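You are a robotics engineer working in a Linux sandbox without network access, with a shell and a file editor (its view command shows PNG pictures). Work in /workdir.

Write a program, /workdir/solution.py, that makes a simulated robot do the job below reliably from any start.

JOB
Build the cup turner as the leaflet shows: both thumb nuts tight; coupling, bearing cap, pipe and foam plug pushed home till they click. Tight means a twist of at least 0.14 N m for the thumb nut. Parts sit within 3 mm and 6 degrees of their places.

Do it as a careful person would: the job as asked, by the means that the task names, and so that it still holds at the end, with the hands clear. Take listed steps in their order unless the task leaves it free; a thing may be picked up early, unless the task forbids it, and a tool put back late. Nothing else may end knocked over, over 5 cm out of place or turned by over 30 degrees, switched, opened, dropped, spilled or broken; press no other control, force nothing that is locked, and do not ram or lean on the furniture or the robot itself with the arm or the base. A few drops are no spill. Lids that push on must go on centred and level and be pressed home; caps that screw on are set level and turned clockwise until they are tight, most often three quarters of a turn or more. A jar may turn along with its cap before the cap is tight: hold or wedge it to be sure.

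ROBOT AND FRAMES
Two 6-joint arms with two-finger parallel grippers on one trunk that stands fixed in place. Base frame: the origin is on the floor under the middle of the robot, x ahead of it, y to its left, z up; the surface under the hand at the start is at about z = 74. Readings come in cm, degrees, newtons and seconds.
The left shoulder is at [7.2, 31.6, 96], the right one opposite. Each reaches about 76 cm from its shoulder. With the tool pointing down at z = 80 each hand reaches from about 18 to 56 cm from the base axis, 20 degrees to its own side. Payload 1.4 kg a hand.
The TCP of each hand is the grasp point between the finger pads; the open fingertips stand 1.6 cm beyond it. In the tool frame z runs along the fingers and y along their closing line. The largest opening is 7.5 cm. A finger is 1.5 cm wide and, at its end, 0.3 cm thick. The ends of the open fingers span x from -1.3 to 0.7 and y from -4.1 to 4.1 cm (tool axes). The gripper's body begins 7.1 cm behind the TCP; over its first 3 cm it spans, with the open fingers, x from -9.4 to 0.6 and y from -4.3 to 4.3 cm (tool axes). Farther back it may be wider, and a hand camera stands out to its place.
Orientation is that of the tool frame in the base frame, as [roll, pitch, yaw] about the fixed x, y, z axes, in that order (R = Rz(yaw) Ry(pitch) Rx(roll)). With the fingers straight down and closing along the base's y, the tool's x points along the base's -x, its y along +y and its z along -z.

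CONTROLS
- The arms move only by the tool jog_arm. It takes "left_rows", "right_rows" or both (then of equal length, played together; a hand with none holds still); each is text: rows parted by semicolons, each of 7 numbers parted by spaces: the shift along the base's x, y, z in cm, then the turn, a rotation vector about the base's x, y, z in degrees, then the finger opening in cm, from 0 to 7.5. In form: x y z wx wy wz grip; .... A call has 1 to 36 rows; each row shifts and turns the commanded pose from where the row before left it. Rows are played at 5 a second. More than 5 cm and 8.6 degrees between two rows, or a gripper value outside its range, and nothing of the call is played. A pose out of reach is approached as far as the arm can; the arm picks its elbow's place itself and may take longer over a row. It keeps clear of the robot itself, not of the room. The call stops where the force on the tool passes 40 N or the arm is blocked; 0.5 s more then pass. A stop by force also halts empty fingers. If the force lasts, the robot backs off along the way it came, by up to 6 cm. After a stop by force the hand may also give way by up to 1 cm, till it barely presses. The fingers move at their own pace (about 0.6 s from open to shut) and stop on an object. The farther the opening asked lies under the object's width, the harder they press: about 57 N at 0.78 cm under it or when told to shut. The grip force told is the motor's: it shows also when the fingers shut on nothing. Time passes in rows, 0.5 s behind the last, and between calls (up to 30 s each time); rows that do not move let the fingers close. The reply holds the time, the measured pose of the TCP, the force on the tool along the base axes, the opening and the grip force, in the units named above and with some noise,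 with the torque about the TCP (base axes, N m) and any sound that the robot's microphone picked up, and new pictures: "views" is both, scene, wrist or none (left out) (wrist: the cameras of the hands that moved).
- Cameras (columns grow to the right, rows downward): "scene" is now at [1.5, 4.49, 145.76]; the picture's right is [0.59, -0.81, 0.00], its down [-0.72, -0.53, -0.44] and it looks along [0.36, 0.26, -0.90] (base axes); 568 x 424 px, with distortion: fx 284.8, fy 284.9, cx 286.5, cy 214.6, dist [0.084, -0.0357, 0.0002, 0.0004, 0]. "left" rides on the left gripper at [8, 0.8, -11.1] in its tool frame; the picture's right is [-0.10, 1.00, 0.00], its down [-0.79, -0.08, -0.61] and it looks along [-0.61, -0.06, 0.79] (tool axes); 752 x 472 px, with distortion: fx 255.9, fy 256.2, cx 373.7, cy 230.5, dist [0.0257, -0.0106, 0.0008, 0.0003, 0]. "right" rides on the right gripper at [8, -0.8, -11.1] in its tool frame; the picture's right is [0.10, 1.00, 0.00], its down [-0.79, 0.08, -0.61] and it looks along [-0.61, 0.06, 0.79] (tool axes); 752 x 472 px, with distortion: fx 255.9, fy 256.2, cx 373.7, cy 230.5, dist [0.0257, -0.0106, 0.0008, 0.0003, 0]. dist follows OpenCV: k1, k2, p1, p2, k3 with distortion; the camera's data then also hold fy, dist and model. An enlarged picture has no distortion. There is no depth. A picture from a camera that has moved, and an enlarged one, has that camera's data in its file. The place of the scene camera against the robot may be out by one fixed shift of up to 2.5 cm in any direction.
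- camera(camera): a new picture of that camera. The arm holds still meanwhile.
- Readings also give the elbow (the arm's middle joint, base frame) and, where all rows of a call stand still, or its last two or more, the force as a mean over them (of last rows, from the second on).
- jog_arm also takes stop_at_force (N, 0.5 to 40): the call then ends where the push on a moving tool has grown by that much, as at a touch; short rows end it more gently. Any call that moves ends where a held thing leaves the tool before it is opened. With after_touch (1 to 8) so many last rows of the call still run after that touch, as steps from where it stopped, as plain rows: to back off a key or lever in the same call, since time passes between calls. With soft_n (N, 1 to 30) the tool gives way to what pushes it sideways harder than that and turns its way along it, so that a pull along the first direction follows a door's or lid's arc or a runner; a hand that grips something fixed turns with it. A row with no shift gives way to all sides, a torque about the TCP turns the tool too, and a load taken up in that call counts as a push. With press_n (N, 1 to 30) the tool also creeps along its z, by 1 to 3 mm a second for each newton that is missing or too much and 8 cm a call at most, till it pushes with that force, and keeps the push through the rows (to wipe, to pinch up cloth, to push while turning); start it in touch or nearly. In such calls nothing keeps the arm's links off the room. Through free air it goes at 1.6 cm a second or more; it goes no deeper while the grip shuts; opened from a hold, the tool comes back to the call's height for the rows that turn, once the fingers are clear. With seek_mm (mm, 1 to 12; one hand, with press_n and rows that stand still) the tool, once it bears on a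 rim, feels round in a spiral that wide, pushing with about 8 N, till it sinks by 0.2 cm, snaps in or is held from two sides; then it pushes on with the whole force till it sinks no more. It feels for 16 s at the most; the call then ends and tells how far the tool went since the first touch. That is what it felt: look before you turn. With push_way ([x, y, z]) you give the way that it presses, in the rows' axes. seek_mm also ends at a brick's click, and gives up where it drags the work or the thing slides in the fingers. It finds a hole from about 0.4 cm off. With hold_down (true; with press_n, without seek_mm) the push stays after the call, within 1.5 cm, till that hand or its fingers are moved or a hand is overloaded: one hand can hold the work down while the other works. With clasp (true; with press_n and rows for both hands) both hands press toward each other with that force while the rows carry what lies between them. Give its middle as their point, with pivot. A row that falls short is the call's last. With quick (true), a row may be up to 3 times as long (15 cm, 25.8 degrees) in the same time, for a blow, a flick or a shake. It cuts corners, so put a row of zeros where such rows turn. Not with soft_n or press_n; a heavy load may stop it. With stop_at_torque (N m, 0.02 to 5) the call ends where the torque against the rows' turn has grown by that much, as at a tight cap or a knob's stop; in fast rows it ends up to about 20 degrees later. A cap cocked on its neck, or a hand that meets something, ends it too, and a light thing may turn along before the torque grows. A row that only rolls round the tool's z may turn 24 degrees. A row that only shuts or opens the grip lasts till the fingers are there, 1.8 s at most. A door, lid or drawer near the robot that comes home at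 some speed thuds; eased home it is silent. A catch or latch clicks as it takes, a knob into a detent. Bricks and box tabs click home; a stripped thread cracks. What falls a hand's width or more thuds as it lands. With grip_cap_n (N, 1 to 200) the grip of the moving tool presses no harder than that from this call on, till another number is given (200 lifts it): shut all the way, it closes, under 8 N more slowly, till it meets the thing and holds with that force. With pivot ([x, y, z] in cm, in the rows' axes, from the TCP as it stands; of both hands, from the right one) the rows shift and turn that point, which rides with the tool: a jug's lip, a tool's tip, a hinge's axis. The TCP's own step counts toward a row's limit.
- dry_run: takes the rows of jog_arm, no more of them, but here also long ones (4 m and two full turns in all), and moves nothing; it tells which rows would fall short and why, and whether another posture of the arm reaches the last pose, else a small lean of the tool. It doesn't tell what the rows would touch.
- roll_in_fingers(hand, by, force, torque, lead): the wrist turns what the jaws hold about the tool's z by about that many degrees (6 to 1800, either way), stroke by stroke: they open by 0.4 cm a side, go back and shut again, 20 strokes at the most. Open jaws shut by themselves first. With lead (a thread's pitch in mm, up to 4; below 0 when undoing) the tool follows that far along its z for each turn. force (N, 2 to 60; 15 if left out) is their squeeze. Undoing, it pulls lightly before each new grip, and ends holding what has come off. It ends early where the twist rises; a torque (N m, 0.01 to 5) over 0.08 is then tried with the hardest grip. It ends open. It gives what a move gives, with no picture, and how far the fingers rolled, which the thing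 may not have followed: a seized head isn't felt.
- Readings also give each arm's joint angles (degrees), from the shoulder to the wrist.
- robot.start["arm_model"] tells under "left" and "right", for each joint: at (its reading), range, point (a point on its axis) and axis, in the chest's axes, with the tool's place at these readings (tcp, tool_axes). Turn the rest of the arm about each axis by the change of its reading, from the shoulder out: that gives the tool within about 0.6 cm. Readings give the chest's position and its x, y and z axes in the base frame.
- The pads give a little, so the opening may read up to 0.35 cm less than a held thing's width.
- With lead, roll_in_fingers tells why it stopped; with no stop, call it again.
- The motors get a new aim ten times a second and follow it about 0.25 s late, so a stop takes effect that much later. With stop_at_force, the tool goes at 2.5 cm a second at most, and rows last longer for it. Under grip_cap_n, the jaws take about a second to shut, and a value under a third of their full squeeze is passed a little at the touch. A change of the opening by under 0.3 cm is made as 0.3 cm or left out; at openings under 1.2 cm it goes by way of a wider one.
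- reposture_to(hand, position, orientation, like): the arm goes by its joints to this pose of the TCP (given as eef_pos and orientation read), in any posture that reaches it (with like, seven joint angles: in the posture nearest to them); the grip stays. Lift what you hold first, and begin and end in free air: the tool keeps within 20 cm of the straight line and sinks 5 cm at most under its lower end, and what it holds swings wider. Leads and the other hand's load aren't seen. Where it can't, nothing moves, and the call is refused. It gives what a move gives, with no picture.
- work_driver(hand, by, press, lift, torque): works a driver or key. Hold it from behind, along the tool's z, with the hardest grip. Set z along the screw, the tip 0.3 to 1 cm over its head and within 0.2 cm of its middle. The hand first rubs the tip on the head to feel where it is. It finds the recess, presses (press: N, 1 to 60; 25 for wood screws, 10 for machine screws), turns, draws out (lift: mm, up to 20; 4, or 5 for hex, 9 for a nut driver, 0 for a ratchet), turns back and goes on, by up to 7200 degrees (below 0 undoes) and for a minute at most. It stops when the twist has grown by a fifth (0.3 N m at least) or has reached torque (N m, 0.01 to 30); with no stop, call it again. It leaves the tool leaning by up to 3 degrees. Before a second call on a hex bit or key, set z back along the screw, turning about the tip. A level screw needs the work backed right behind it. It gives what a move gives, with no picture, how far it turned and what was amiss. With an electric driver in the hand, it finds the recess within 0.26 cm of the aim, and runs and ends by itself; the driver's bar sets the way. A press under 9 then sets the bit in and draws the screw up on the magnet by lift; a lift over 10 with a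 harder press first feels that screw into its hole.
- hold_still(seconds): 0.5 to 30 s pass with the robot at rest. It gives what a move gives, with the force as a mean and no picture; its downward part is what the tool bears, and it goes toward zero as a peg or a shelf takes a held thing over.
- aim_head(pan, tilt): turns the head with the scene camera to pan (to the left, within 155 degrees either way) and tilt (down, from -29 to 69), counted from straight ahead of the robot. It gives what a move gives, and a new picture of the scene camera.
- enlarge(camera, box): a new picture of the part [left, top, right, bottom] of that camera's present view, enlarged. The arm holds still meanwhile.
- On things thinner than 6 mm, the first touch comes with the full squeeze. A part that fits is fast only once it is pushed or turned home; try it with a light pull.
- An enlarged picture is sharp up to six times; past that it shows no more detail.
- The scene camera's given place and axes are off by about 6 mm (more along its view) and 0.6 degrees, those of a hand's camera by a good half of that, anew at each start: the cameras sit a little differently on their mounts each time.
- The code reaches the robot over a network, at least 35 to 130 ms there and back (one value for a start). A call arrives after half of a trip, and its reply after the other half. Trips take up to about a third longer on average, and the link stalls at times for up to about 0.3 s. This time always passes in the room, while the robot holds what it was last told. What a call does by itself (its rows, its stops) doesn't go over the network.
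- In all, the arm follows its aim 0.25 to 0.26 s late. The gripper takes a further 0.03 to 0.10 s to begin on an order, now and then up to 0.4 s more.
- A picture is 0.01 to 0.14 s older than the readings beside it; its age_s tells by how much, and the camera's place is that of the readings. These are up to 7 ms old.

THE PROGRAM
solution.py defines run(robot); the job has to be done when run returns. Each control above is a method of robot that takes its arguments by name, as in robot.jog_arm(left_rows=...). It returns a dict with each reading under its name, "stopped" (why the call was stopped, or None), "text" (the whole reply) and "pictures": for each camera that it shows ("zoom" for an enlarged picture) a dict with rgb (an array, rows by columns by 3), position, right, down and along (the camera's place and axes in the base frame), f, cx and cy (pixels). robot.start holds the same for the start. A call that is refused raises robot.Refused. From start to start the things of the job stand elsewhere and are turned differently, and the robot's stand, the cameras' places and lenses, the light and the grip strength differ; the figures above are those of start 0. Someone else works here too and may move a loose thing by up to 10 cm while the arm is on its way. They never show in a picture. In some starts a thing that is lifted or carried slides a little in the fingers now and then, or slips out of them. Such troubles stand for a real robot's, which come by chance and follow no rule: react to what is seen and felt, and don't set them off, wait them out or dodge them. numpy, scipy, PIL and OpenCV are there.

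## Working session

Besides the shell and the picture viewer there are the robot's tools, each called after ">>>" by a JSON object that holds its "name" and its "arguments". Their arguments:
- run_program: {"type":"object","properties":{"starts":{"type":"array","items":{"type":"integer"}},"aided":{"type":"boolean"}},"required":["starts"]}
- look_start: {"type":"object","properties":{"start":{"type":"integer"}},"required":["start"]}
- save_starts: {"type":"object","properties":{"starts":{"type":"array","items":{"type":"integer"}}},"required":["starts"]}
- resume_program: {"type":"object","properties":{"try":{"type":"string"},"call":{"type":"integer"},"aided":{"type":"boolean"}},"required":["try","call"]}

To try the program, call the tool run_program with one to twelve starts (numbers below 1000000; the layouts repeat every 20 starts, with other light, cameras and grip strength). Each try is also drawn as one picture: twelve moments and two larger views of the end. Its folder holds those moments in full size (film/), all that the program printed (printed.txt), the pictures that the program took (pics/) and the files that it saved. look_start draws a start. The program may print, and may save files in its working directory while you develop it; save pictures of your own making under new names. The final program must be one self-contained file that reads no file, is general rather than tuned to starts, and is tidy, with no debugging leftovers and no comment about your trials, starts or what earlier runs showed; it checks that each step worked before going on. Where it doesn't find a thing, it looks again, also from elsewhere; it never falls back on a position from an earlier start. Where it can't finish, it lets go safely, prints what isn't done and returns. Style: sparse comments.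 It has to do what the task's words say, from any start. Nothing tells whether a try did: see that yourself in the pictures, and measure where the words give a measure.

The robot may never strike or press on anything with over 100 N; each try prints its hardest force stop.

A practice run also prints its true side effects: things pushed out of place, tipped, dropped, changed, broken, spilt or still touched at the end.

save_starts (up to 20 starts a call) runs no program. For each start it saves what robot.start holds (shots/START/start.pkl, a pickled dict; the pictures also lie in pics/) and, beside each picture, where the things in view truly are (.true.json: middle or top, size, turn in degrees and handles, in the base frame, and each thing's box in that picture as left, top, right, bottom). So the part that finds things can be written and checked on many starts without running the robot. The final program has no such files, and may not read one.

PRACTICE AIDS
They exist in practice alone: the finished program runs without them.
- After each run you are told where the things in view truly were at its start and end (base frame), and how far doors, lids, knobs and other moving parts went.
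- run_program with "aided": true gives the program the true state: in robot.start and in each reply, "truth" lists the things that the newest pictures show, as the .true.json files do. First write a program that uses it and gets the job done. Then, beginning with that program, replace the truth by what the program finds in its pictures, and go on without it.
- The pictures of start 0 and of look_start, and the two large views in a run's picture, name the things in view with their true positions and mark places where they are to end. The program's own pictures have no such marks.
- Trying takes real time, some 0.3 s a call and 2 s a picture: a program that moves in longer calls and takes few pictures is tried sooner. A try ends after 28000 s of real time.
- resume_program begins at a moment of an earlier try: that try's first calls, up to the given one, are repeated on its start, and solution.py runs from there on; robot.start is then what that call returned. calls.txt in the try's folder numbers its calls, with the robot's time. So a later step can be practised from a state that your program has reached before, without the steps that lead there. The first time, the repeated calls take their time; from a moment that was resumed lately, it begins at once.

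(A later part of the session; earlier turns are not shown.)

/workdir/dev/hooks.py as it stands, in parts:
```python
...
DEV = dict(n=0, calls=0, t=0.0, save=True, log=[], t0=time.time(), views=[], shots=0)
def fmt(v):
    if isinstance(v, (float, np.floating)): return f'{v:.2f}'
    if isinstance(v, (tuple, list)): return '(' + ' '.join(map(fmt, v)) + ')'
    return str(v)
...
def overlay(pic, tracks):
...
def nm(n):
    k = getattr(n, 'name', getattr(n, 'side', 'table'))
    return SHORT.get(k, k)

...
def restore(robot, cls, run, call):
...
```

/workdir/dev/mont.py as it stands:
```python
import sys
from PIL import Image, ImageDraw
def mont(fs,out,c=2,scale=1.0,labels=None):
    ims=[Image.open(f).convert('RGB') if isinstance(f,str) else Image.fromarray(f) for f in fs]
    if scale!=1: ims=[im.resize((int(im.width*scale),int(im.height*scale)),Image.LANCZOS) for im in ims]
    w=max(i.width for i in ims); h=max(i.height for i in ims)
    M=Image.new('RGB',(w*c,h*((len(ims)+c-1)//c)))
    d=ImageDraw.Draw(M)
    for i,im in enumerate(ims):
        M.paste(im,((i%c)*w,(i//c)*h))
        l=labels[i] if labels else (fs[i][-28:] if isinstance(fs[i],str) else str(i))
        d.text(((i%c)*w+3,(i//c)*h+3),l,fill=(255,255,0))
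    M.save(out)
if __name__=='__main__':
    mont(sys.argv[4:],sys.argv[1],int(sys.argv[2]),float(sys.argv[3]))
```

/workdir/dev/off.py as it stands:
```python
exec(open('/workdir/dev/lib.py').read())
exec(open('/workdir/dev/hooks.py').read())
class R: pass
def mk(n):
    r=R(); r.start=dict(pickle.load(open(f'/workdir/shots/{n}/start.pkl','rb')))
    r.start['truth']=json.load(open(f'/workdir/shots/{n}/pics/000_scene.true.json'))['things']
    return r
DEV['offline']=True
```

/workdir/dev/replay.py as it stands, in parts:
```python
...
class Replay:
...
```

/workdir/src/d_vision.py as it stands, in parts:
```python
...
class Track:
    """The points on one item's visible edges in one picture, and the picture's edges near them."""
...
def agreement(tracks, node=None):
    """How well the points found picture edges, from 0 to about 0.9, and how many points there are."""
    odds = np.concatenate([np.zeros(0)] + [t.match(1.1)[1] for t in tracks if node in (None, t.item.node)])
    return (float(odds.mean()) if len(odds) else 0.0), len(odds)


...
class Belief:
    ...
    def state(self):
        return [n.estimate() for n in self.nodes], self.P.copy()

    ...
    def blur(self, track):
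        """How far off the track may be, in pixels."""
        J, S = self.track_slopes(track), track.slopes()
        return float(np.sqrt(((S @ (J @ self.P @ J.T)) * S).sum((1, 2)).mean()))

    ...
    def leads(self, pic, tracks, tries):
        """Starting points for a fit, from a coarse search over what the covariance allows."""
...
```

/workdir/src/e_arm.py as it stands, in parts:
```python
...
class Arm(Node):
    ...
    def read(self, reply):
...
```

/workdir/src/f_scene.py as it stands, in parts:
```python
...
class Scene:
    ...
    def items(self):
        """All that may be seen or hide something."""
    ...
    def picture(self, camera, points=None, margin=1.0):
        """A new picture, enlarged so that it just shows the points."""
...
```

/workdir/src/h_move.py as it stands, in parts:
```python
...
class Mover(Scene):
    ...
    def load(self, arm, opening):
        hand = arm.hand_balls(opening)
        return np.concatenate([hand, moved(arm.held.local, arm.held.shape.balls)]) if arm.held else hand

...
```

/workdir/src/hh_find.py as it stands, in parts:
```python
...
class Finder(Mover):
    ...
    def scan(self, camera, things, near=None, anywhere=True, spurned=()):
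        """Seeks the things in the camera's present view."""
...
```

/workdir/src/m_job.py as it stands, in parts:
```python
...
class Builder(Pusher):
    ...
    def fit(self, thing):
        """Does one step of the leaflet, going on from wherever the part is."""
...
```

```bash
cd /workdir; head -175 runs/040_start11/log.txt | awk '/ pic[0-9]+ /{print substr($0,1,170); next} {print substr($0,1,260)}' | grep -v CHECKPOINT | sed -n 1,150p
```

```text
[1 0s]   pic1 scene x1.0 0.0s 
[2 0s]     base [37. 10.] ((106.13 1.16) (42.48 0.85))
[5 14s] outlook 0 scene (leaflet B1 B2 PU MU motor pipe foam coup bush)
[6 14s]   pic2 scene x1.0 0.0s base:0.56/84(0.06)
[7 14s]     leaflet [56.  4.] ((55.81 0.90))
[8 14s]     first board [26. 52.] ((64.38 1.14) (40.96 0.81))
[9 14s]     second board [ 38.  -12.5] ((106.86 1.07) (23.95 0.59))
[10 14s]     pipe upright holder [40.06 49.21] ((85.47 1.06) (84.65 1.06))
[11 14s]     motor upright holder [41.54 55.89] ((90.98 1.02) (89.32 1.02))
[12 14s]     motor holder [38.26 41.89] ((59.20 0.98) (-13.73 0.48))
[13 14s]     pipe holder [ 44.84 -16.15] ((69.24 0.77) (68.76 1.11))
[14 14s]     foam plug holder [37.12 -9.12] ((48.49 1.19) (23.46 0.99))
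[15 14s]     coupling holder [ 36.78 -17.31] ((17.14 0.82) (15.78 0.84))
[16 14s]     bush holder [ 36.5 -24.3] ((40.70 0.96) (38.22 0.94))
[18 18s]   pic3 scene x1.0 0.2s base:0.57/84(0.03) leaflet:0.73/99(0.05) B1:0.87/38(0.04) B2:0.83/86(0.05) PU:0.65/31(0.04) MU:0.56/33(0.04) motor:0.48/23(0.04) pipe:0.78
[19 18s]     drip tray [ 27.5  -12.25] ((111.40 1.13) (70.48 1.25))
[20 18s]     bearing cap [27.25 56.5 ] ((9.73 0.56) (9.02 0.55) (3.47 0.44))
[21 18s]     clamp bar [30.5 49. ] ((44.63 1.18) (27.32 0.90) (25.33 0.88))
[22 18s]     first nut [30.   31.75] ((20.92 1.17) (5.70 0.87))
[23 18s]     second nut [33. 59.] ((18.93 1.07) (7.39 0.85) (6.06 0.83))
[25 31s]   pic4 left x1.0 1.6s L:0.51/167 base:0.55/99(2.42) B1:0.78/126(2.29) bar:0.71/49(2.13) n1:0.66/26(2.23) leaflet:0.82/381(3.38) motor:0.60/68(2.14)
[27 38s]   pic5 left x1.0 3.0s motor:0.17/17(0.43) L:0.57/165 B1:0.16/158(0.42) PU:0.42/47(1.02) MU:0.25/101(0.45) bar:0.24/40(0.42) n2:0.38/30(0.40)
[28 38s]     bearing cap [20.   55.25] ((55.27 1.07) (54.28 1.06) (9.96 0.77))
[28 38s] base [29.98  9.92] -10.50 11.13 (right 0.00 [31.86 12.72] -89.98 5.00)
[32 62s]   pic6 right x1.0 1.2s R:0.66/128 base:0.71/543(1.16) leaflet:0.84/224(1.20)
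[34 64s]   pic7 right x2.0 0.2s base:0.80/609(0.03) R:0.65/211
[41 79s] gripped base 2.76 2.74 [-0.09 -0.27 -0.08 -0.05  0.43 -0.  ]
[42 85s]     jog_arm stopped in row 24 (right hand): the held thing left the tool; the commanded pose is now the measured one
[42 85s] TROUBLE the right arm was stopped
[46 104s] outlook 0 left (base)
[47 104s]   pic8 left x1.0 0.9s leaflet:0.76/167(0.58) B1:0.83/102(0.67) B2:0.83/46(0.86) motor:0.53/31(0.56) pipe:0.28/22(0.84) cap:0.03/20(0.70) bar:0.78/48(0.68) n1:0.
[48 104s]     base [20. 16.] ((35.00 0.86) (6.04 0.70) (-24.57 0.44))
[48 104s] base [27.9  12.11] -30.00 9.40 (left 0.00 [38.41 12.69] -90.00 5.00)
[50 115s]   pic9 left x1.0 1.5s base:0.33/499(0.52) leaflet:0.67/49(0.57) B1:0.85/39(0.89) cap:0.19/34(1.17) L:0.75/132 B2:0.79/80(0.86)
[50 115s]       refit 1.30 0.43 506
[50 115s]       refit 4 0.66 492
[52 121s]   pic10 left x1.9 0.3s base:0.72/631(0.24) L:0.71/213
[59 137s] gripped base 2.76 2.74 [-0.1   0.04 -0.16  0.01  0.15 -0.22]
[66 156s]   pic11 left x1.0 3.6s L:0.73/134 leaflet:0.62/124(0.77) B1:0.78/91(0.85) B2:0.47/125(0.73) pipe:0.71/94(0.80) base:0.46/480(0.53) foam:0.75/180(1.07)
[66 156s]       refit 1.30 0.73 493
[66 156s] base [41.23 11.8 ] -90.26 0.88 False
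[66 156s] ways motor upright target (31 0) ((1.12 left False))
[68 169s]   pic12 left x1.0 3.3s L:0.71/136 base:0.23/163(1.74) leaflet:0.42/103(2.47) B1:0.16/216(1.11) motor:0.09/66(1.04) PU:0.16/169(1.08) MU:0.29/182(1.13)
[68 169s]       refit 1.30 0.28 183
[68 169s]       refit 4 0.26 134
[68 169s] TROUBLE the motor upright is not where it was
[70 178s] outlook 0 left (MU)
[71 178s]   pic13 left x1.0 3.1s B1:0.11/99(2.01) L:0.63/167 base:0.63/176(3.45) leaflet:0.71/128(4.40) PU:0.13/84(1.90) motor:0.30/52(1.89) cap:0.37/15(1.97) bar:0.23/51
[72 178s]     motor upright holder [39.68 55.88] ((-36.13 0.12) (-36.91 0.12))
[73 178s]     motor upright [35.  55.5] ((59.82 0.98) (13.44 0.72) (3.43 0.54))
[75 187s]   pic14 left x1.0 3.1s B1:0.16/101(0.34) cap:0.63/65(0.49) n2:0.25/27(0.35) L:0.61/168 PU:0.15/124(0.35) bar:0.33/66(0.33) motor:0.38/53(0.31)
[76 187s]     inspect motor upright [ 0.13  0.73 -0.67] ()
[78 199s]   pic15 left x1.0 2.5s base:0.24/17(0.25) B1:0.07/142(0.32) B2:0.26/41(0.37) PU:0.21/40(0.34) foam:0.29/55(0.36) bush:0.34/30(0.38) tray:0.15/63(0.37) cap:0.49/
[79 199s]     inspect motor upright [ 0.52 -0.44 -0.73] ((60.46 0.92 B1 1 1))
[79 199s] ways motor upright target (38 0) ((1.31 left False))
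[81 209s]   pic16 left x1.0 4.0s base:0.18/149(0.44) leaflet:0.44/73(0.58) B1:0.25/105(0.18) MU:0.64/134(0.27) n1:0.03/29(0.24) L:0.67/137 PU:0.20/146(0.18) motor:0.10/51
[83 214s]   pic17 left x1.4 3.9s leaflet:0.61/47(0.46) L:0.64/171 B1:0.07/134(0.20) base:0.39/22(0.73) MU:0.65/192(0.29) PU:0.22/236(0.24) motor:0.15/63(0.23) bar:0.05/99
[89 231s] gripped motor upright 1.80 1.76 [ 0.19  0.09  0.1   0.3  -0.3  -0.2 ]
[90 233s] ways motor upright target (1 0) ((0.85 left False))
[92 239s]   pic18 left x1.0 4.0s leaflet:0.56/89(0.57) B1:0.45/258(0.50) B2:0.58/24(0.76) pipe:0.32/44(0.80) L:0.68/68 base:0.38/384(0.44) PU:0.23/22(0.38) MU:0.63/144(0.
[92 239s]   pic19 left x1.0 2.2s leaflet:0.67/89(0.21) MU:0.64/141(0.01) L:0.67/61 base:0.39/382(0.06) B1:0.47/257(0.08) B2:0.84/15(0.18) motor:0.60/89(0.10) pipe:0.49/37
[92 239s]       refit 1.30 0.63 381
[92 239s] hold [-0.1  -0.02  0.06  0.65 -0.37 -0.99] 0.00
[94 248s]   pic20 left x1.0 1.3s leaflet:0.65/87(0.14) MU:0.64/141(0.00) L:0.66/60 base:0.66/381(0.14) B1:0.44/256(0.07) B2:0.76/14(0.30) motor:0.58/66(0.07) pipe:0.43/36
[95 248s]   pic21 scene x6.0 1.0s base:0.50/297(0.19) leaflet:0.79/37(0.21) B1:0.79/109(0.07) n1:0.71/53(0.03) motor:0.55/51(1.26) MU:0.65/114(1.59)
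[99 261s] try 0 [0. 0. 0.] 1.70
[100 263s] fed 0.85 [ 1.4  0.3 -1.1] [-0.03 -0.11  0.85]
[101 266s] fed 0.65 [0.  0.8 6.9] [-0.01 -0.17  0.65]
[102 268s] try 1 [-0.04  0.04 -0.  ] 1.38
[103 270s] fed 0.76 [ 0.6 -0.1  0.7] [-0.    0.01  0.76]
[104 272s] fed 0.61 [-0.1  1.4  9.2] [ 0.07 -0.04  0.61]
[105 275s] try 2 [ 0.01 -0.08  0.  ] 1.60
[106 277s] fed 0.97 [-1.1  0.1 -1.5] [-0.08 -0.05  0.97]
[107 279s] fed 0.58 [-0.7  0.2  6.7] [-0.03 -0.19  0.58]
[108 282s] try 3 [0.06 0.08 0.  ] 1.59
[109 284s] fed 0.75 [ 0.4  0.2 -1.2] [ 0.07 -0.11  0.75]
[110 286s] fed 0.58 [-1.6  2.   6. ] [ 0.17 -0.17  0.58]
[111 289s] try 4 [-0.11 -0.02 -0.  ] 1.53
[112 291s] fed 0.80 [ 0.7 -0.2 -1. ] [-0.23 -0.32  0.8 ]
[113 294s] fed 0.56 [-0.3  0.3  7.6] [-0.06 -0.4   0.56]
[114 296s] try 5 [ 0.11 -0.07  0.  ] 1.44
[115 299s] fed 0.73 [0.6 0.3 0.2] [ 0.08 -0.27  0.73]
[116 301s] fed 0.54 [-0.9 -0.1  7. ] [ 0.11 -0.32  0.54]
[118 302s]   pic22 left x1.0 1.6s leaflet:0.68/100(0.06) L:0.53/93 base:0.69/391(0.18) B1:0.47/255(0.26) B2:0.83/16(0.12) pipe:0.51/42(0.18) MU:0.39/148(0.17) motor:0.60/
[118 302s]       refit 1.30 0.65 143
[118 302s] hold [ 0.05  0.03 -1.23  0.66 -1.37  0.4 ] 0.00
[119 302s]   pic23 left x1.0 1.0s leaflet:0.66/100(0.07) B2:0.87/16(0.05) MU:0.65/144(0.01) L:0.67/68 base:0.72/378(0.07) B1:0.47/254(0.09) pipe:0.55/43(0.07) motor:0.59/
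[120 302s]   pic24 scene x6.0 0.9s base:0.51/294(0.02) leaflet:0.83/38(0.03) B1:0.79/111(0.03) n1:0.71/53(0.02) motor:0.62/50(1.26) MU:0.67/131(1.44)
[124 317s] try 6 [-0.04  0.14 -0.  ] 1.82
[125 320s] fed 0.71 [-0.1  0.7 -1.4] [-0.09  0.1   0.71]
[126 322s] fed 0.48 [1.2 1.4 7.7] [ 0.07 -0.01  0.48]
[127 325s] try 7 [-0.07 -0.14 -0.  ] 1.48
[128 327s] fed 0.79 [ 1.6 -0.4 -1.4] [-0.12 -0.15  0.79]
[129 329s] fed 0.47 [-0.7  1.2  6.8] [0.1  0.05 0.47]
[130 332s] try 8 [0.15 0.06 0.  ] 1.68
[131 334s] fed 0.81 [-0.6 -0.1 -1.4] [-0.02  0.02  0.81]
[132 336s] fed 0.49 [0.6 1.2 6.7] [0.06 0.2  0.49]
[133 338s] try 9 [-0.16  0.07 -0.  ] 1.68
[134 341s] fed 0.71 [ 1.5  0.4 -1.6] [-0.09  0.05  0.71]
[135 343s] fed -0.43 [-0.3  0.3 -0.5] [ 0.09 -0.11 -0.43]
[139 347s]   pic25 left x1.0 3.4s leaflet:0.68/105(0.16) L:0.71/131 base:0.68/391(0.22) B1:0.49/267(0.32) B2:0.72/25(0.18) pipe:0.46/47(0.18) PU:0.79/15(0.30) MU:0.69/182
[139 347s] motor upright sits [-0.08 -0.    0.1   0.02 -0.03  0.22]
[139 347s] ways pipe upright target (48 0) ((0.86 left False))
[141 355s]   pic26 left x1.0 3.6s leaflet:0.38/44(0.30) B1:0.06/150(0.23) L:0.68/134 base:0.22/181(1.51) B2:0.01/9(0.34) MU:0.45/195(1.83) motor:0.31/80(0.21) n1:0.06/48(
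[141 355s]       refit 1.30 0.20 116
[141 355s]       refit 4 0.64 103
[143 364s]   pic27 left x1.6 3.6s L:0.61/192 base:0.41/63(0.70) leaflet:0.64/33(1.44) B1:0.16/244(0.40) MU:0.32/18(0.63) PU:0.33/170(0.37) motor:0.15/144(0.37) bar:0.07/1
[143 364s]       refit 1.30 0.30 171
[143 364s]       refit 4 0.74 163
[149 384s] gripped pipe upright 1.20 0.00 [ 0.25  0.4  -0.24  0.87 -0.49  0.19]
[149 384s] TROUBLE the fingers missed the pipe upright
[153 391s]   pic28 left x1.0 2.7s leaflet:0.62/93(0.45) B1:0.08/198(0.23) motor:0.10/98(0.23) cap:0.29/52(0.14) n2:0.06/13(0.21) L:0.65/166 bar:0.40/64(1.93)
[154 391s]     inspect pipe upright [ 0.12  0.67 -0.73] ((77.37 1.13 B1 1 1))
[154 391s] ways pipe upright target (35 0) ((1.30 left False))
[156 404s]   pic29 left x1.0 3.3s base:0.27/75(0.18) leaflet:0.52/92(0.18) B1:0.05/157(0.15) PU:0.37/123(0.31) MU:0.12/27(0.15) motor:0.02/91(0.13) bar:0.03/85(0.18) n1:0
[156 404s]       refit 1.30 0.58 119
[158 410s]   pic30 left x1.5 3.3s leaflet:0.73/44(0.15) B1:0.06/126(0.13) PU:0.46/245(0.20) motor:0.01/116(0.11) L:0.56/204 bar:0.07/13(0.12) n2:0.11/91(0.13)
[158 410s]       refit 1.30 0.55 242
[158 410s]       refit 4 0.62 239
[160 419s] gripped pipe upright 1.20 1.15 [ 0.07  0.03 -0.02  0.07 -0.31  0.13]
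[161 421s] ways pipe upright target (1 0) ((0.69 left False))
[163 428s]   pic31 left x1.0 3.0s base:0.69/340(0.54) leaflet:0.45/107(0.59) L:0.63/90 B1:0.06/145(0.92) B2:0.46/74(0.45) MU:0.61/262(0.71) pipe:0.62/94(0.55) PU:0.69/173
[163 428s]   pic32 left x1.0 1.1s base:0.74/339(0.01) leaflet:0.43/105(0.01) B1:0.06/145(0.05) B2:0.54/74(0.03) PU:0.69/177(0.01) MU:0.63/260(0.02) pipe:0.62/91(0.03) foa
[163 428s] hold [ 0.06 -0.06  0.12  0.57  0.51  0.23] 0.00
[165 433s]   pic33 left x1.0 1.4s base:0.73/389(0.14) leaflet:0.47/102(0.12) B1:0.03/59(0.22) B2:0.61/75(0.11) PU:0.68/176(0.00) MU:0.65/290(0.16) pipe:0.59/93(0.10) foam
[166 433s]   pic34 scene x6.0 1.8s leaflet:0.34/38(0.02) B2:0.01/45(0.02) base:0.73/487(1.16) MU:0.70/185(1.15) foam:0.21/29(0.03) PU:0.63/121(1.23)
[170 447s] try 0 [0. 0. 0.] 1.88
[171 450s] fed 0.97 [-1.7  0.3  0.4] [0.02 0.1  0.97]
[172 452s] fed 0.61 [0.7 0.3 6.3] [-0.03  0.27  0.61]
[173 454s] try 1 [-0.04  0.04 -0.  ] 1.79
[174 457s] fed 0.86 [ 2.  -1.2 -0.8] [-0.04  0.15  0.86]
[175 460s] fed 0.55 [-0.8  0.9  4. ] [0.02 0.18 0.55]
[176 462s] try 2 [ 0.01 -0.08  0.  ] 1.53
[177 464s] fed 1.05 [ 1.7 -1.7  0.5] [0.03 0.   1.05]
[178 467s] fed 0.48 [-0.9  1.   4.7] [0.09 0.07 0.48]
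[179 469s] try 3 [0.06 0.08 0.  ] 1.74
[180 472s] fed 0.91 [-1.4 -0.4  0.7] [0.04 0.2  0.91]
[181 474s] fed 0.48 [ 3.6 -1.1  5.2] [0.24 0.18 0.48]
[182 477s] try 4 [-0.11 -0.02 -0.  ] 1.37
[183 479s] fed 0.60 [ 0.3 -0.3 -1.8] [-0.15 -0.11  0.6 ]
[184 481s] fed 0.39 [-1.1  1.3  3.3] [-0.08 -0.17  0.39]
[185 483s] try 5 [ 0.11 -0.07  0.  ] 1.58
[186 486s] fed 1.02 [-1.9  0.1 -0.7] [ 0.1  -0.19  1.02]
[187 488s] fed 0.42 [-2.2  0.7  2.7] [0.13 0.17 0.42]
[189 489s]   pic35 left x1.0 4.8s L:0.62/97 base:0.76/368(0.88) leaflet:0.83/92(0.75) B1:0.04/69(0.47) B2:0.52/82(0.69) PU:0.58/176(0.73) pipe:0.72/106(0.65) MU:0.66/280(
[189 489s] hold [-0.02  0.06 -0.73  1.05 -1.02  0.21] 0.00
[190 489s]   pic36 left x1.0 1.6s base:0.70/370(0.04) leaflet:0.82/93(0.05) B1:0.04/66(0.06) B2:0.53/82(0.04) PU:0.63/176(0.04) MU:0.61/280(0.03) pipe:0.63/104(0.05) foam
[191 489s]   pic37 scene x5.9 1.7s leaflet:0.84/37(0.20) B2:0.05/60(0.02) base:0.73/462(0.92) MU:0.71/179(0.93) foam:0.43/10(1.06) PU:0.57/119(0.88)
[195 508s] try 6 [-0.04  0.14 -0.  ] 1.70
[196 511s] fed 0.89 [-0.1  0.4 -0.5] [-0.12  0.14  0.89]
```

View /workdir/runs/040_start11/film.png

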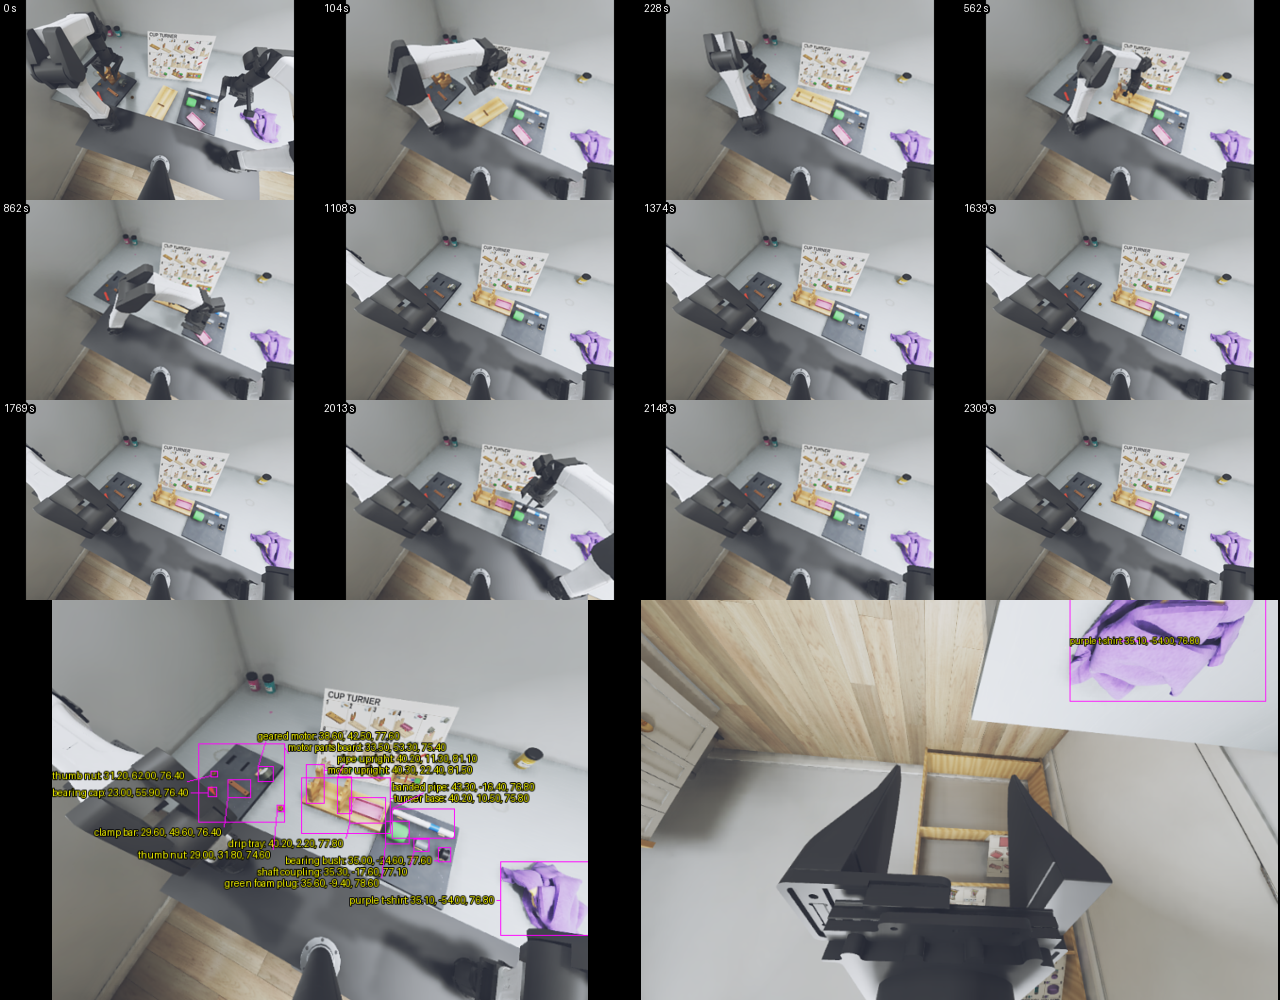

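```bash
cd /workdir; python dev/mont.py /tmp/m.png 2 0.85 runs/040_start11/v004.jpg runs/040_start11/v005.jpg runs/040_start11/v008.jpg runs/040_start11/v012.jpg; sed -n 20,45p runs/040_start11/calls.txt | cut -c1-120
```

```text
20 19.8 s enlarge
21 20.6 s enlarge
22 21.1 s enlarge
23 21.9 s enlarge
24 30.9 s jog_arm
25 30.9 s camera
26 37.6 s jog_arm
27 37.7 s camera
28 40.9 s enlarge
29 51.3 s jog_arm
30 59.3 s jog_arm
31 61.6 s jog_arm
32 61.7 s camera
33 64.2 s jog_arm
34 64.3 s enlarge
35 65.7 s jog_arm
36 68.3 s jog_arm
37 70.9 s jog_arm
38 73.5 s jog_arm
39 76.1 s jog_arm
40 78.3 s jog_arm
41 79.2 s jog_arm
42 85.0 s jog_arm
43 86.6 s hold_still
44 94.5 s jog_arm
45 97.3 s jog_arm
```

View /tmp/m.png

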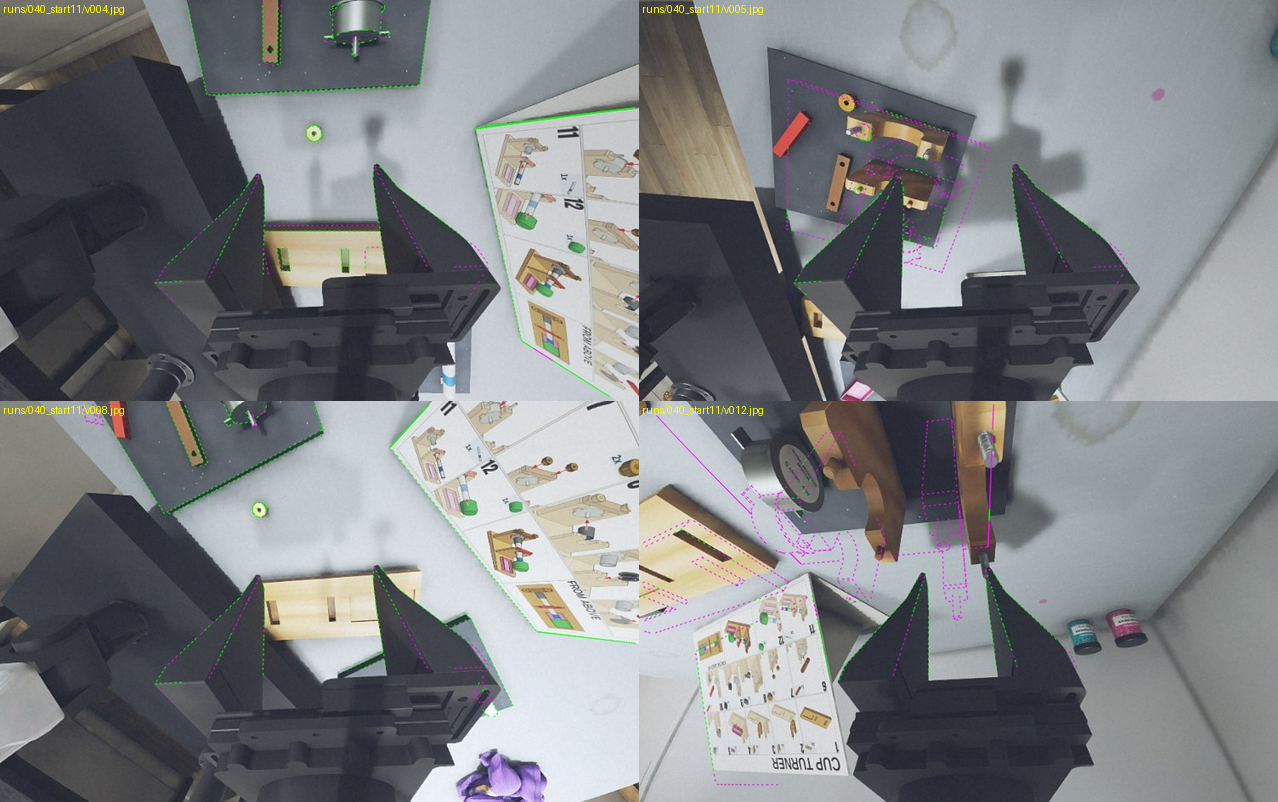

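```bash
cd /workdir; cat src/d_vision.py dev/replay.py; ls runs/040_start11/pics | head -8; ls runs/040_start11/pics | wc -l; du -sh runs; df -h /workdir | tail -1
```

```text
# ---------------------------------------------------------------- pictures

class Node:
    """A pose, relative to a parent, that pictures may correct."""

    def __init__(self, parent=None, local=SAME):
        self.parent, self.local, self.slot = parent, local, None

    @property
    def T(self):
        return self.local if self.parent is None else self.parent.T @ self.local

    def estimate(self):
        return self.local

    def correct(self, estimate, step):
        self.local = nudged(estimate, step)

    def twists(self):
        """The shift at the origin and the turn that each of the node's unknowns causes."""
        R = np.eye(3) if self.parent is None else self.parent.T[:3, :3]
        return np.block([[R, skew(self.T[:3, 3]) @ R * RAD], [np.zeros((3, 3)), R]])


Item = namedtuple('Item', 'mesh node offset', defaults=[SAME])


def camera_pose(data):
    return pose(data['position'], Rotation.from_matrix(np.c_[data['right'], data['down'], data['along']]).as_matrix())


class Picture:
    def __init__(self, data, node):
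        self.node, self.rgb = node, np.ascontiguousarray(data['rgb'])
        self.size = np.array(self.rgb.shape[1::-1])
        self.f = np.array([data['f'], data.get('fy', data['f'])])
        self.centre = np.array([data['cx'], data['cy']]) - 0.5
        self.dist = np.asarray(data.get('dist', np.zeros(5)))
        self.tone = cv2.GaussianBlur(np.sqrt(self.rgb.astype(np.float32) + 12) * 20, (0, 0), 0.7)
        rough = cv2.Laplacian(self.tone, cv2.CV_32F)
        self.grain = max(0.35, 0.69 * float(np.median(norm(rough[::3, ::3], axis=2))))

    def light(self):
        return np.log(np.maximum(cv2.GaussianBlur(self.rgb.astype(np.float32), (0, 0), 0.8) - self.node.black, 0) + 25)

    def balance(self):
        """Takes the camera's black level and colour cast from this wide picture."""
        self.node.black = 0.8 * np.percentile(self.rgb[::3, ::3], 1, axis=(0, 1)).astype(np.float32)
        light = self.light[::3, ::3].reshape(-1, 3)
        light = light[light.mean(1) > np.percentile(light.mean(1), 60)]
        self.node.cast = np.median(light - light.mean(1, keepdims=True), 0)

    def pixels(self, local):
        """Pixels of points given in the camera's frame."""
        u = local[..., :2] / np.maximum(local[..., 2:], 0.1)
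        if self.dist.any():
            k1, k2, p1, p2 = self.dist[:4]
            x, y = u[..., :1], u[..., 1:]
            r2 = np.minimum(x * x + y * y, 3)
            u = u * (1 + k1 * r2 + k2 * r2 * r2) + np.concatenate(
                [2 * p1 * x * y + p2 * (r2 + 2 * x * x), p1 * (r2 + 2 * y * y) + 2 * p2 * x * y], -1)
        return u * self.f + self.centre

    def project(self, points):
        return self.pixels(apply(inv(self.node.T), points))

    def on_level(self, pixel, z):
        u = (np.asarray(pixel) - self.centre) / self.f
        for _ in range(4):
            u = u + (pixel - self.pixels(np.r_[u, 1])) / self.f
        ray, eye = self.node.T[:3, :3] @ np.r_[u, 1], self.node.T[:3, 3]
        return eye + ray * (z - eye[2]) / ray[2]

    def inside(self, pixels, border=0):
        return ((pixels >= border) & (pixels <= self.size - 1 - border)).all(-1)

    def edge_maps(self, shrink):
        """The picture's edges, sorted into eight directions and a little widened."""
        tone = cv2.resize(self.tone, None, fx=1 / shrink, fy=1 / shrink, interpolation=cv2.INTER_AREA)
        gx, gy = (cv2.Sobel(tone, cv2.CV_32F, *d) / 8 for d in ((1, 0), (0, 1)))
        xx, xy, yy = (gx * gx).sum(2), (gx * gy).sum(2), (gy * gy).sum(2)
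        size, way = np.sqrt(xx + yy), 0.5 * np.arctan2(2 * xy, xx - yy)
        trust = edge_trust(np.maximum(size - cv2.GaussianBlur(size, (0, 0), 1.6), 0) / self.grain)
        maps = []
        for k in range(8):
            m = cv2.dilate((trust * np.cos(way - k * np.pi / 8) ** 12).astype(np.float32), np.ones((3, 3), np.uint8))
            m = cv2.GaussianBlur(m, (0, 0), 0.9)
            maps.append(m - 0.7 * cv2.blur(m, (21, 21)))
        return maps


def edge_trust(strength):
    return strength ** 2 / (strength ** 2 + 1) * (0.6 + 0.4 * strength / (strength + 6))


def shift_scores(maps, pixels, layers, reach):
    """Mean value of the maps under the pixels, for every shift of up to reach."""
    h, w = maps[0].shape
    total = np.zeros((2 * reach + 1,) * 2, np.float32)
    for (x, y), k in zip(np.round(pixels).astype(int).tolist(), layers):
        x0, x1, y0, y1 = max(x - reach, 0), min(x + reach + 1, w), max(y - reach, 0), min(y + reach + 1, h)
        if x0 < x1 and y0 < y1:
            total[y0 - y + reach:y1 - y + reach, x0 - x + reach:x1 - x + reach] += maps[k][y0:y1, x0:x1]
    return total / max(len(pixels), 1)


def peak(scores):
    row, column = np.unravel_index(scores.argmax(), scores.shape)
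    return scores[row, column], np.array([column, row]) - len(scores) // 2


def hidden(eye, items, points):
    """Which points, given in the frame of the camera at eye, lie behind the items."""
    rays, back, behind = unit(points).astype(np.float32), inv(eye), np.zeros(len(points), bool)
    for item in items:
        T = back @ item.node.T @ item.offset
        near = np.flatnonzero(~behind & (norm(np.cross(rays, apply(T, item.mesh.middle)), axis=1) < item.mesh.radius))
        if not len(near):
            continue
        a, b, c = apply(T, item.mesh.tris).transpose(1, 0, 2)
        normal = np.cross(b - a, c - a)
        height = (normal * a).sum(1)
        a, b, c, normal, height = (v[height < 0] for v in (a, b, c, normal, height))
        hit = True
        for side in (np.cross(a, b), np.cross(b, c), np.cross(c, a)):
            hit = hit & (rays[near] @ unit(side).T.astype(np.float32) < -2e-6)
        i, j = np.nonzero(hit)
        reach = height[j] / np.minimum((rays[near[i]] * normal[j]).sum(1), -1e-12)
        behind[near[i[reach < norm(points[near[i]], axis=1) - 0.08]]] = True
    return behind


class Track:
    """The points on one item's visible edges in one picture, and the picture's edges near them."""

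    def __init__(self, pic, item, others, spacing=6.0, clip=True):
        self.pic, self.item, self.spacing = pic, item, spacing
        mesh, T = item.mesh, inv(pic.node.T) @ item.node.T @ item.offset
        view = unit(inv(T)[:3, 3] - (mesh.p + mesh.q) / 2)
        f1, f2 = (mesh.n1 * view).sum(1), (mesh.n2 * view).sum(1)
        p, q = apply(T, mesh.p), apply(T, mesh.q)
        shown = np.flatnonzero(((f1 * f2 < 0) | mesh.crease & (np.maximum(f1, f2) > 0.02))
                               & (np.maximum(p, q)[:, 2] > 2))
        length = np.minimum(norm(pic.pixels(q[shown]) - pic.pixels(p[shown]), axis=1), 2000)
        ends = np.cumsum(length)
        at = np.arange(spacing / 2, ends[-1] if len(ends) else 0, spacing)
        k = np.searchsorted(ends, at)
        way = (mesh.q - mesh.p)[shown[k]]
        local = mesh.q[shown[k]] - ((ends[k] - at) / length[k])[:, None] * way
        points = apply(T, local)
        keep = pic.inside(pic.pixels(points), 4 if clip else -9999) & (norm(points[:, :2], axis=1) < 1.7 * points[:, 2] - 1)
        keep[keep] = ~hidden(pic.node.T, [item] + [o for o in others if o is not item], points[keep])
        self.local, self.way, self.count = local[keep], unit(way[keep]), int(keep.sum())
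        self.locate()

    def locate(self):
        T = self.item.node.T @ self.item.offset
        self.points = apply(T, self.local)
        self.pixels = self.pic.project(self.points)
        along = unit(self.pic.project(self.points + 0.02 * self.way @ T[:3, :3].T) - self.pixels)
        self.normal = along[:, ::-1] * (1, -1)
        self.scale = self.pic.f[0] / apply(inv(self.pic.node.T), self.points)[:, 2]

    def layers(self):
        return (np.round(np.arctan2(self.normal[:, 1], self.normal[:, 0]) * 8 / np.pi).astype(int) % 8).tolist()

    def scan(self, reach):
        """Finds the strongest few picture edges along each point's normal."""
        self.origin, self.across = self.pixels, self.normal
        steps = np.arange(-int(reach) - 3, int(reach) + 3.1, 0.5)
        along = self.normal[:, ::-1] * (-1, 1)
        profile = 0
        for t in (-3, -1.5, 0, 1.5, 3):
            grid = ((self.pixels + t * along)[:, None] + steps[:, None] * self.normal[:, None]).astype(np.float32)
            profile += cv2.remap(self.pic.tone, grid, None, cv2.INTER_LINEAR, borderMode=cv2.BORDER_REPLICATE) / 5
        slope = norm(gaussian_filter1d(profile, 1.3, axis=1, order=1, mode='nearest'), axis=2) * 2
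        ridge = slope - gaussian_filter1d(slope, 6, axis=1, mode='nearest')
        a, b, c = slope[:, :-2], slope[:, 1:-1], slope[:, 2:]
        strength = np.where((b > a) & (b >= c), np.maximum(ridge[:, 1:-1], 0), 0)
        place = steps[1:-1] + 0.25 * (a - c) / np.minimum(a - 2 * b + c, -1e-6)
        best = np.argsort(-strength, axis=1)[:, :5]
        self.offsets = np.take_along_axis(place, best, 1)
        self.trust = edge_trust(np.take_along_axis(strength, best, 1) / self.pic.grain)

    def match(self, width):
        """Distance to the matching picture edge, and a weight for it."""
        miss = self.offsets - ((self.pixels - self.origin) * self.across).sum(1)[:, None]
        odds = self.trust * np.exp(-0.5 * (miss / np.maximum(width, 0.022 * self.scale)[:, None]) ** 2)
        return (odds ** 2 * miss).sum(1) / ((odds ** 2).sum(1) + 1e-12), odds.max(1)

    def slopes(self):
        """How the pixels move as the item shifts and turns about the middle of the points."""
        ahead = self.pic.project(self.points[:, None] + 0.001 * np.eye(3))
        shift = (ahead - self.pixels[:, None]).transpose(0, 2, 1) / 0.001
        return np.concatenate([shift, np.cross((self.points - self.points.mean(0))[:, None], shift) * RAD], 2)

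    def evidence(self, width):
        """Normal equations of that shift and turn; one picture is trusted only so far."""
        miss, weight = self.match(width)
        w = np.sqrt(weight) / (2 * np.hypot(0.3 + 0.25 * width, 0.008 * self.scale))
        J = np.einsum('ijk,ij->ik', self.slopes(), self.across) * w[:, None]
        sight = self.points.mean(0) - self.pic.node.T[:3, 3]
        floor = np.diag(spread(0.012, 0.1) ** 2)
        floor[:3, :3] += np.outer(sight, sight) * 0.002 ** 2
        soften = inv(np.eye(6) + J.T @ J @ floor)
        return soften @ J.T @ J, soften @ J.T @ (miss * w)


def agreement(tracks, node=None):
    """How well the points found picture edges, from 0 to about 0.9, and how many points there are."""
    odds = np.concatenate([np.zeros(0)] + [t.match(1.1)[1] for t in tracks if node in (None, t.item.node)])
    return (float(odds.mean()) if len(odds) else 0.0), len(odds)


# ---------------------------------------------------------------- what is known

class Belief:
    """The joint covariance of all nodes, and its update by pictures."""

    def __init__(self):
        self.nodes, self.P = [], np.zeros((0, 0))
        self.random = np.random.default_rng(1)

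    def reset(self, node, sigma):
        if node.slot is None:
            node.slot = np.arange(len(sigma)) + len(self.P)
            self.nodes.append(node)
            self.P = np.pad(self.P, (0, len(sigma)))
        self.P[node.slot], self.P[:, node.slot] = 0, 0
        self.loosen(node, sigma)

    def loosen(self, node, sigma):
        self.P[node.slot, node.slot] += np.square(sigma)

    def fade(self, slots, keep, sigma):
        self.P[slots] *= keep
        self.P[:, slots] *= keep
        self.P[slots, slots] += (1 - keep ** 2) * np.square(sigma)

    def recast(self, node, J):
        """Makes the node's unknowns these sums of the former unknowns."""
        self.P[node.slot] = J @ self.P
        self.P[:, node.slot] = self.P @ J.T

    def measure(self, J, miss, sigma):
        before = self.state()
        gain = self.P @ J.T @ inv(J @ self.P @ J.T + np.diag(np.square(sigma)))
        self.restore(before, gain @ miss)
        self.P -= gain @ J @ self.P
        self.P = (self.P + self.P.T) / 2

    def state(self):
        return [n.estimate() for n in self.nodes], self.P.copy()

    def restore(self, state, step=None):
        step = np.zeros(len(self.P)) if step is None else step
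        for node, estimate in zip(self.nodes, state[0]):
            node.correct(estimate, step[node.slot])
        self.P = state[1].copy()

    def slopes(self, node, other, point):
        """How the unknowns shift a point of node, and turn node, against the other node."""
        J = np.zeros((6, len(self.P)))
        for link, sign in ((node, 1), (other, -1)):
            while link is not None:
                if link.slot is not None:
                    J[:, link.slot] += sign * link.twists()
                link = link.parent
        J[:3] -= skew(point) @ J[3:] * RAD
        return J

    def track_slopes(self, track):
        return self.slopes(track.item.node, track.pic.node, track.points.mean(0))

    def blur(self, track):
        """How far off the track may be, in pixels."""
        J, S = self.track_slopes(track), track.slopes()
        return float(np.sqrt(((S @ (J @ self.P @ J.T)) * S).sum((1, 2)).mean()))

    def fit(self, pic, items, others, reach, step=None):
        """Draws the items' edges onto those of the picture; returns the tracks."""
        before, size, caps = self.state(), len(self.P), {}
        step = np.zeros(size) if step is None else step
        self.restore(before, step)
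        while True:
            tracks = [t for t in (Track(pic, item, others) for item in items) if t.count > 2]
            for t in tracks:
                t.cap = caps.setdefault(id(t.item), 1 + 1.5 * self.blur(t))
                t.scan(1.3 * min(reach, 2 * t.cap))
            for share in (0.6, 0.48, 0.38, 0.3):
                H, g = np.zeros((size, size)), np.zeros(size)
                for t in tracks:
                    J, (h, pull) = self.track_slopes(t), t.evidence(min(max(reach * share, 0.9), t.cap))
                    H += J.T @ h @ J
                    g += J.T @ pull
                narrowed = np.linalg.solve(np.eye(size) + before[1] @ H, before[1])
                step = narrowed @ (g + H @ step)
                self.restore(before, step)
                for t in tracks:
                    t.locate()
            if reach <= 3:
                self.P = (narrowed + narrowed.T) / 2
                return tracks
            reach = max(3, reach * 0.42)

    def leads(self, pic, tracks, tries):
        """Starting points for a fit, from a coarse search over what the covariance allows."""
        J = np.concatenate([t.slopes() @ self.track_slopes(t) for t in tracks])
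        pixels, layers = np.concatenate([t.pixels for t in tracks]), sum((t.layers() for t in tracks), [])
        values, vectors = np.linalg.eigh(self.P)
        root = vectors * np.sqrt(np.maximum(values, 0))
        moves = J @ root
        reach = min(2.6 * norm(moves.mean(0), axis=1).max(), 170)
        shrink = int(np.clip(reach / 22, 1, 4))
        maps, found = pic.edge_maps(shrink), []
        for k in range(tries):
            bend = moves @ self.random.normal(size=len(root)) * (k > 0)
            bend -= bend.mean(0)
            score, shift = peak(shift_scores(maps, (pixels + bend + 0.5) / shrink - 0.5, layers, int(reach / shrink) + 2))
            found.append((score, bend + shift * shrink))
        kept = []
        for _, move in sorted(found, key=lambda f: -f[0]):
            if len(kept) < 3 and all(norm(move - other, axis=1).mean() > 4 * shrink for other in kept):
                kept.append(move)
        A = moves.reshape(-1, len(root)) / shrink / 3
        return [root @ np.linalg.solve(A.T @ A + np.eye(len(root)), A.T @ move.ravel() / shrink / 3) for move in kept]
# offline replay of a run's calls: R = Replay(run, first_call)
exec(open('/workdir/dev/off.py').read())
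class Replay:
    def __init__(self, run, skip=0, start=None):
        d = glob.glob(f'/workdir/runs/{run}*')[0]
        self.log = pickle.load(open(d + '/log.pkl', 'rb'))
        fs = [f for f in sorted(glob.glob(d + '/pics/*.json'), key=lambda f: int(f.split('/')[-1].split('_')[0])) if 'true' not in f]
        idx = [i for i, (n, k, r) in enumerate(self.log) if n in ('camera', 'enlarge', 'aim_head')]
        self.files = dict(zip(idx, fs[-len(idx):])); self.i = skip
        self.start = start or [r for n, k, r in self.log[:skip] if 't' in r][-1]
    def __getattr__(self, name):
        def f(**k):
            n, kk, r = self.log[self.i]
            if n != name: raise SystemExit(f'diverged at {self.i}: {n} vs {name}')
            r = dict(r)
            if self.i in self.files:
                fn = self.files[self.i]; d = json.load(open(fn)); d['rgb'] = np.array(Image.open(fn[:-5] + '.png').convert('RGB'))
                r['pictures'] = {fn.split('_')[-1][:-5]: d}
            self.i += 1
            return r
        return f
000_left.json
000_left.png
000_right.json
000_right.png
000_scene.json
000_scene.png
001_scene.json
001_scene.png
1056
1.6G	runs
/dev/vda        252G  3.2G   78G   4% /
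```

```bash
cd /workdir; export OMP_NUM_THREADS=1 OPENBLAS_NUM_THREADS=1; cat >> dev/replay.py <<'E'
Replay.Refused = KeyError
def replayed(run, cls=None):
    d = glob.glob(f'/workdir/runs/{run}*')[0]
    r = Replay(run, 0, pickle.load(open(d + '/start.pkl', 'rb')))
    DEV.update(save=False, calls=0, n=0, start=r.start)
    return (cls or Builder)(r)
def checkpoint(*a): pass
class Halt(Exception): pass
def until(s, n, f):
    """Runs f till picture n is to be registered; returns that picture."""
    reg = Scene.register
    def hook(self, pic):
        if DEV['n'] + 1 == n: raise Halt(pic)
        return reg(self, pic)
    Scene.register = hook
    try: f()
    except Halt as h: return h.args[0]
    finally: Scene.register = reg
def draw(s, pic):
    others = s.items()
    tr = [t for t in (Track(pic, i, others) for i in others if isinstance(i.node, (Thing, Arm)) and i.mesh is not getattr(i.node, 'body', 0)) if t.count]
    for t in tr: t.scan(3)
    return overlay(pic, tr)
E
cat > /tmp/a.py <<'E'
exec(open('/workdir/dev/replay.py').read())
_say=say
def say(*a): pass
s=replayed('040_start11')
pic=until(s,5,s.survey)
print(s.left.q, s.left.errors, np.sqrt(np.diag(s.belief.P)[s.left.slot]))
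print('q before', DEV['views'][-1]['q'][0])
others=s.items()
for t in [Track(pic,i,others) for i in others if isinstance(i.node,Thing)]:
    if t.count>=10: print(nm(t.item.node),t.count,fmt(s.belief.blur(t)))
ims=[draw(s,pic)]
batch=[t for t in [Track(pic,i,others) for i in others if isinstance(i.node,Thing)] if t.count>=10]
b=s.belief.state()
for step in s.belief.leads(pic,batch,60):
    f=s.belief.fit(pic,[t.item for t in batch],others,12,step); print(agreement(f), s.left.errors); ims.append(draw(s,pic)); s.belief.restore(b)
mont(ims,'/tmp/m.png',2,0.85)
E
python /tmp/a.py
```

```text
[ -22.8    37.59   61.38   73.47  103.81 -103.2 ] [-3.53  3.32 -2.06  1.5   0.44 -3.8   0.15  0.54  0.29 -0.    0.   -0.    0.    0.   -0.  ] [0.64 0.75 0.79 0.71 0.31 0.83 0.58 0.6  0.6  0.05 0.07 0.09 0.12 0.14 0.2 ]
q before [ 18.18   2.26 114.83  69.1  104.9  -81.38]
B1 153 5.04
PU 46 5.20
MU 100 6.03
motor 22 4.37
bar 36 4.56
n2 29 5.41
(0.18942063637898743, 398) [-2.77  4.49 -2.23  1.57  0.29 -2.67  1.06  0.62  0.22  0.01  0.02  0.01 -0.02 -0.06 -0.02]
(0.18120679016857968, 371) [-3.45  5.51 -3.49  0.15  0.   -3.45 -0.14 -0.21 -0.41 -0.01 -0.   -0.08 -0.2   0.04 -0.09]
(0.181403780010754, 392) [-3.03  3.54 -1.89  1.54  0.37 -3.09  0.45  0.52  0.3   0.    0.01 -0.    0.   -0.   -0.05]
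```

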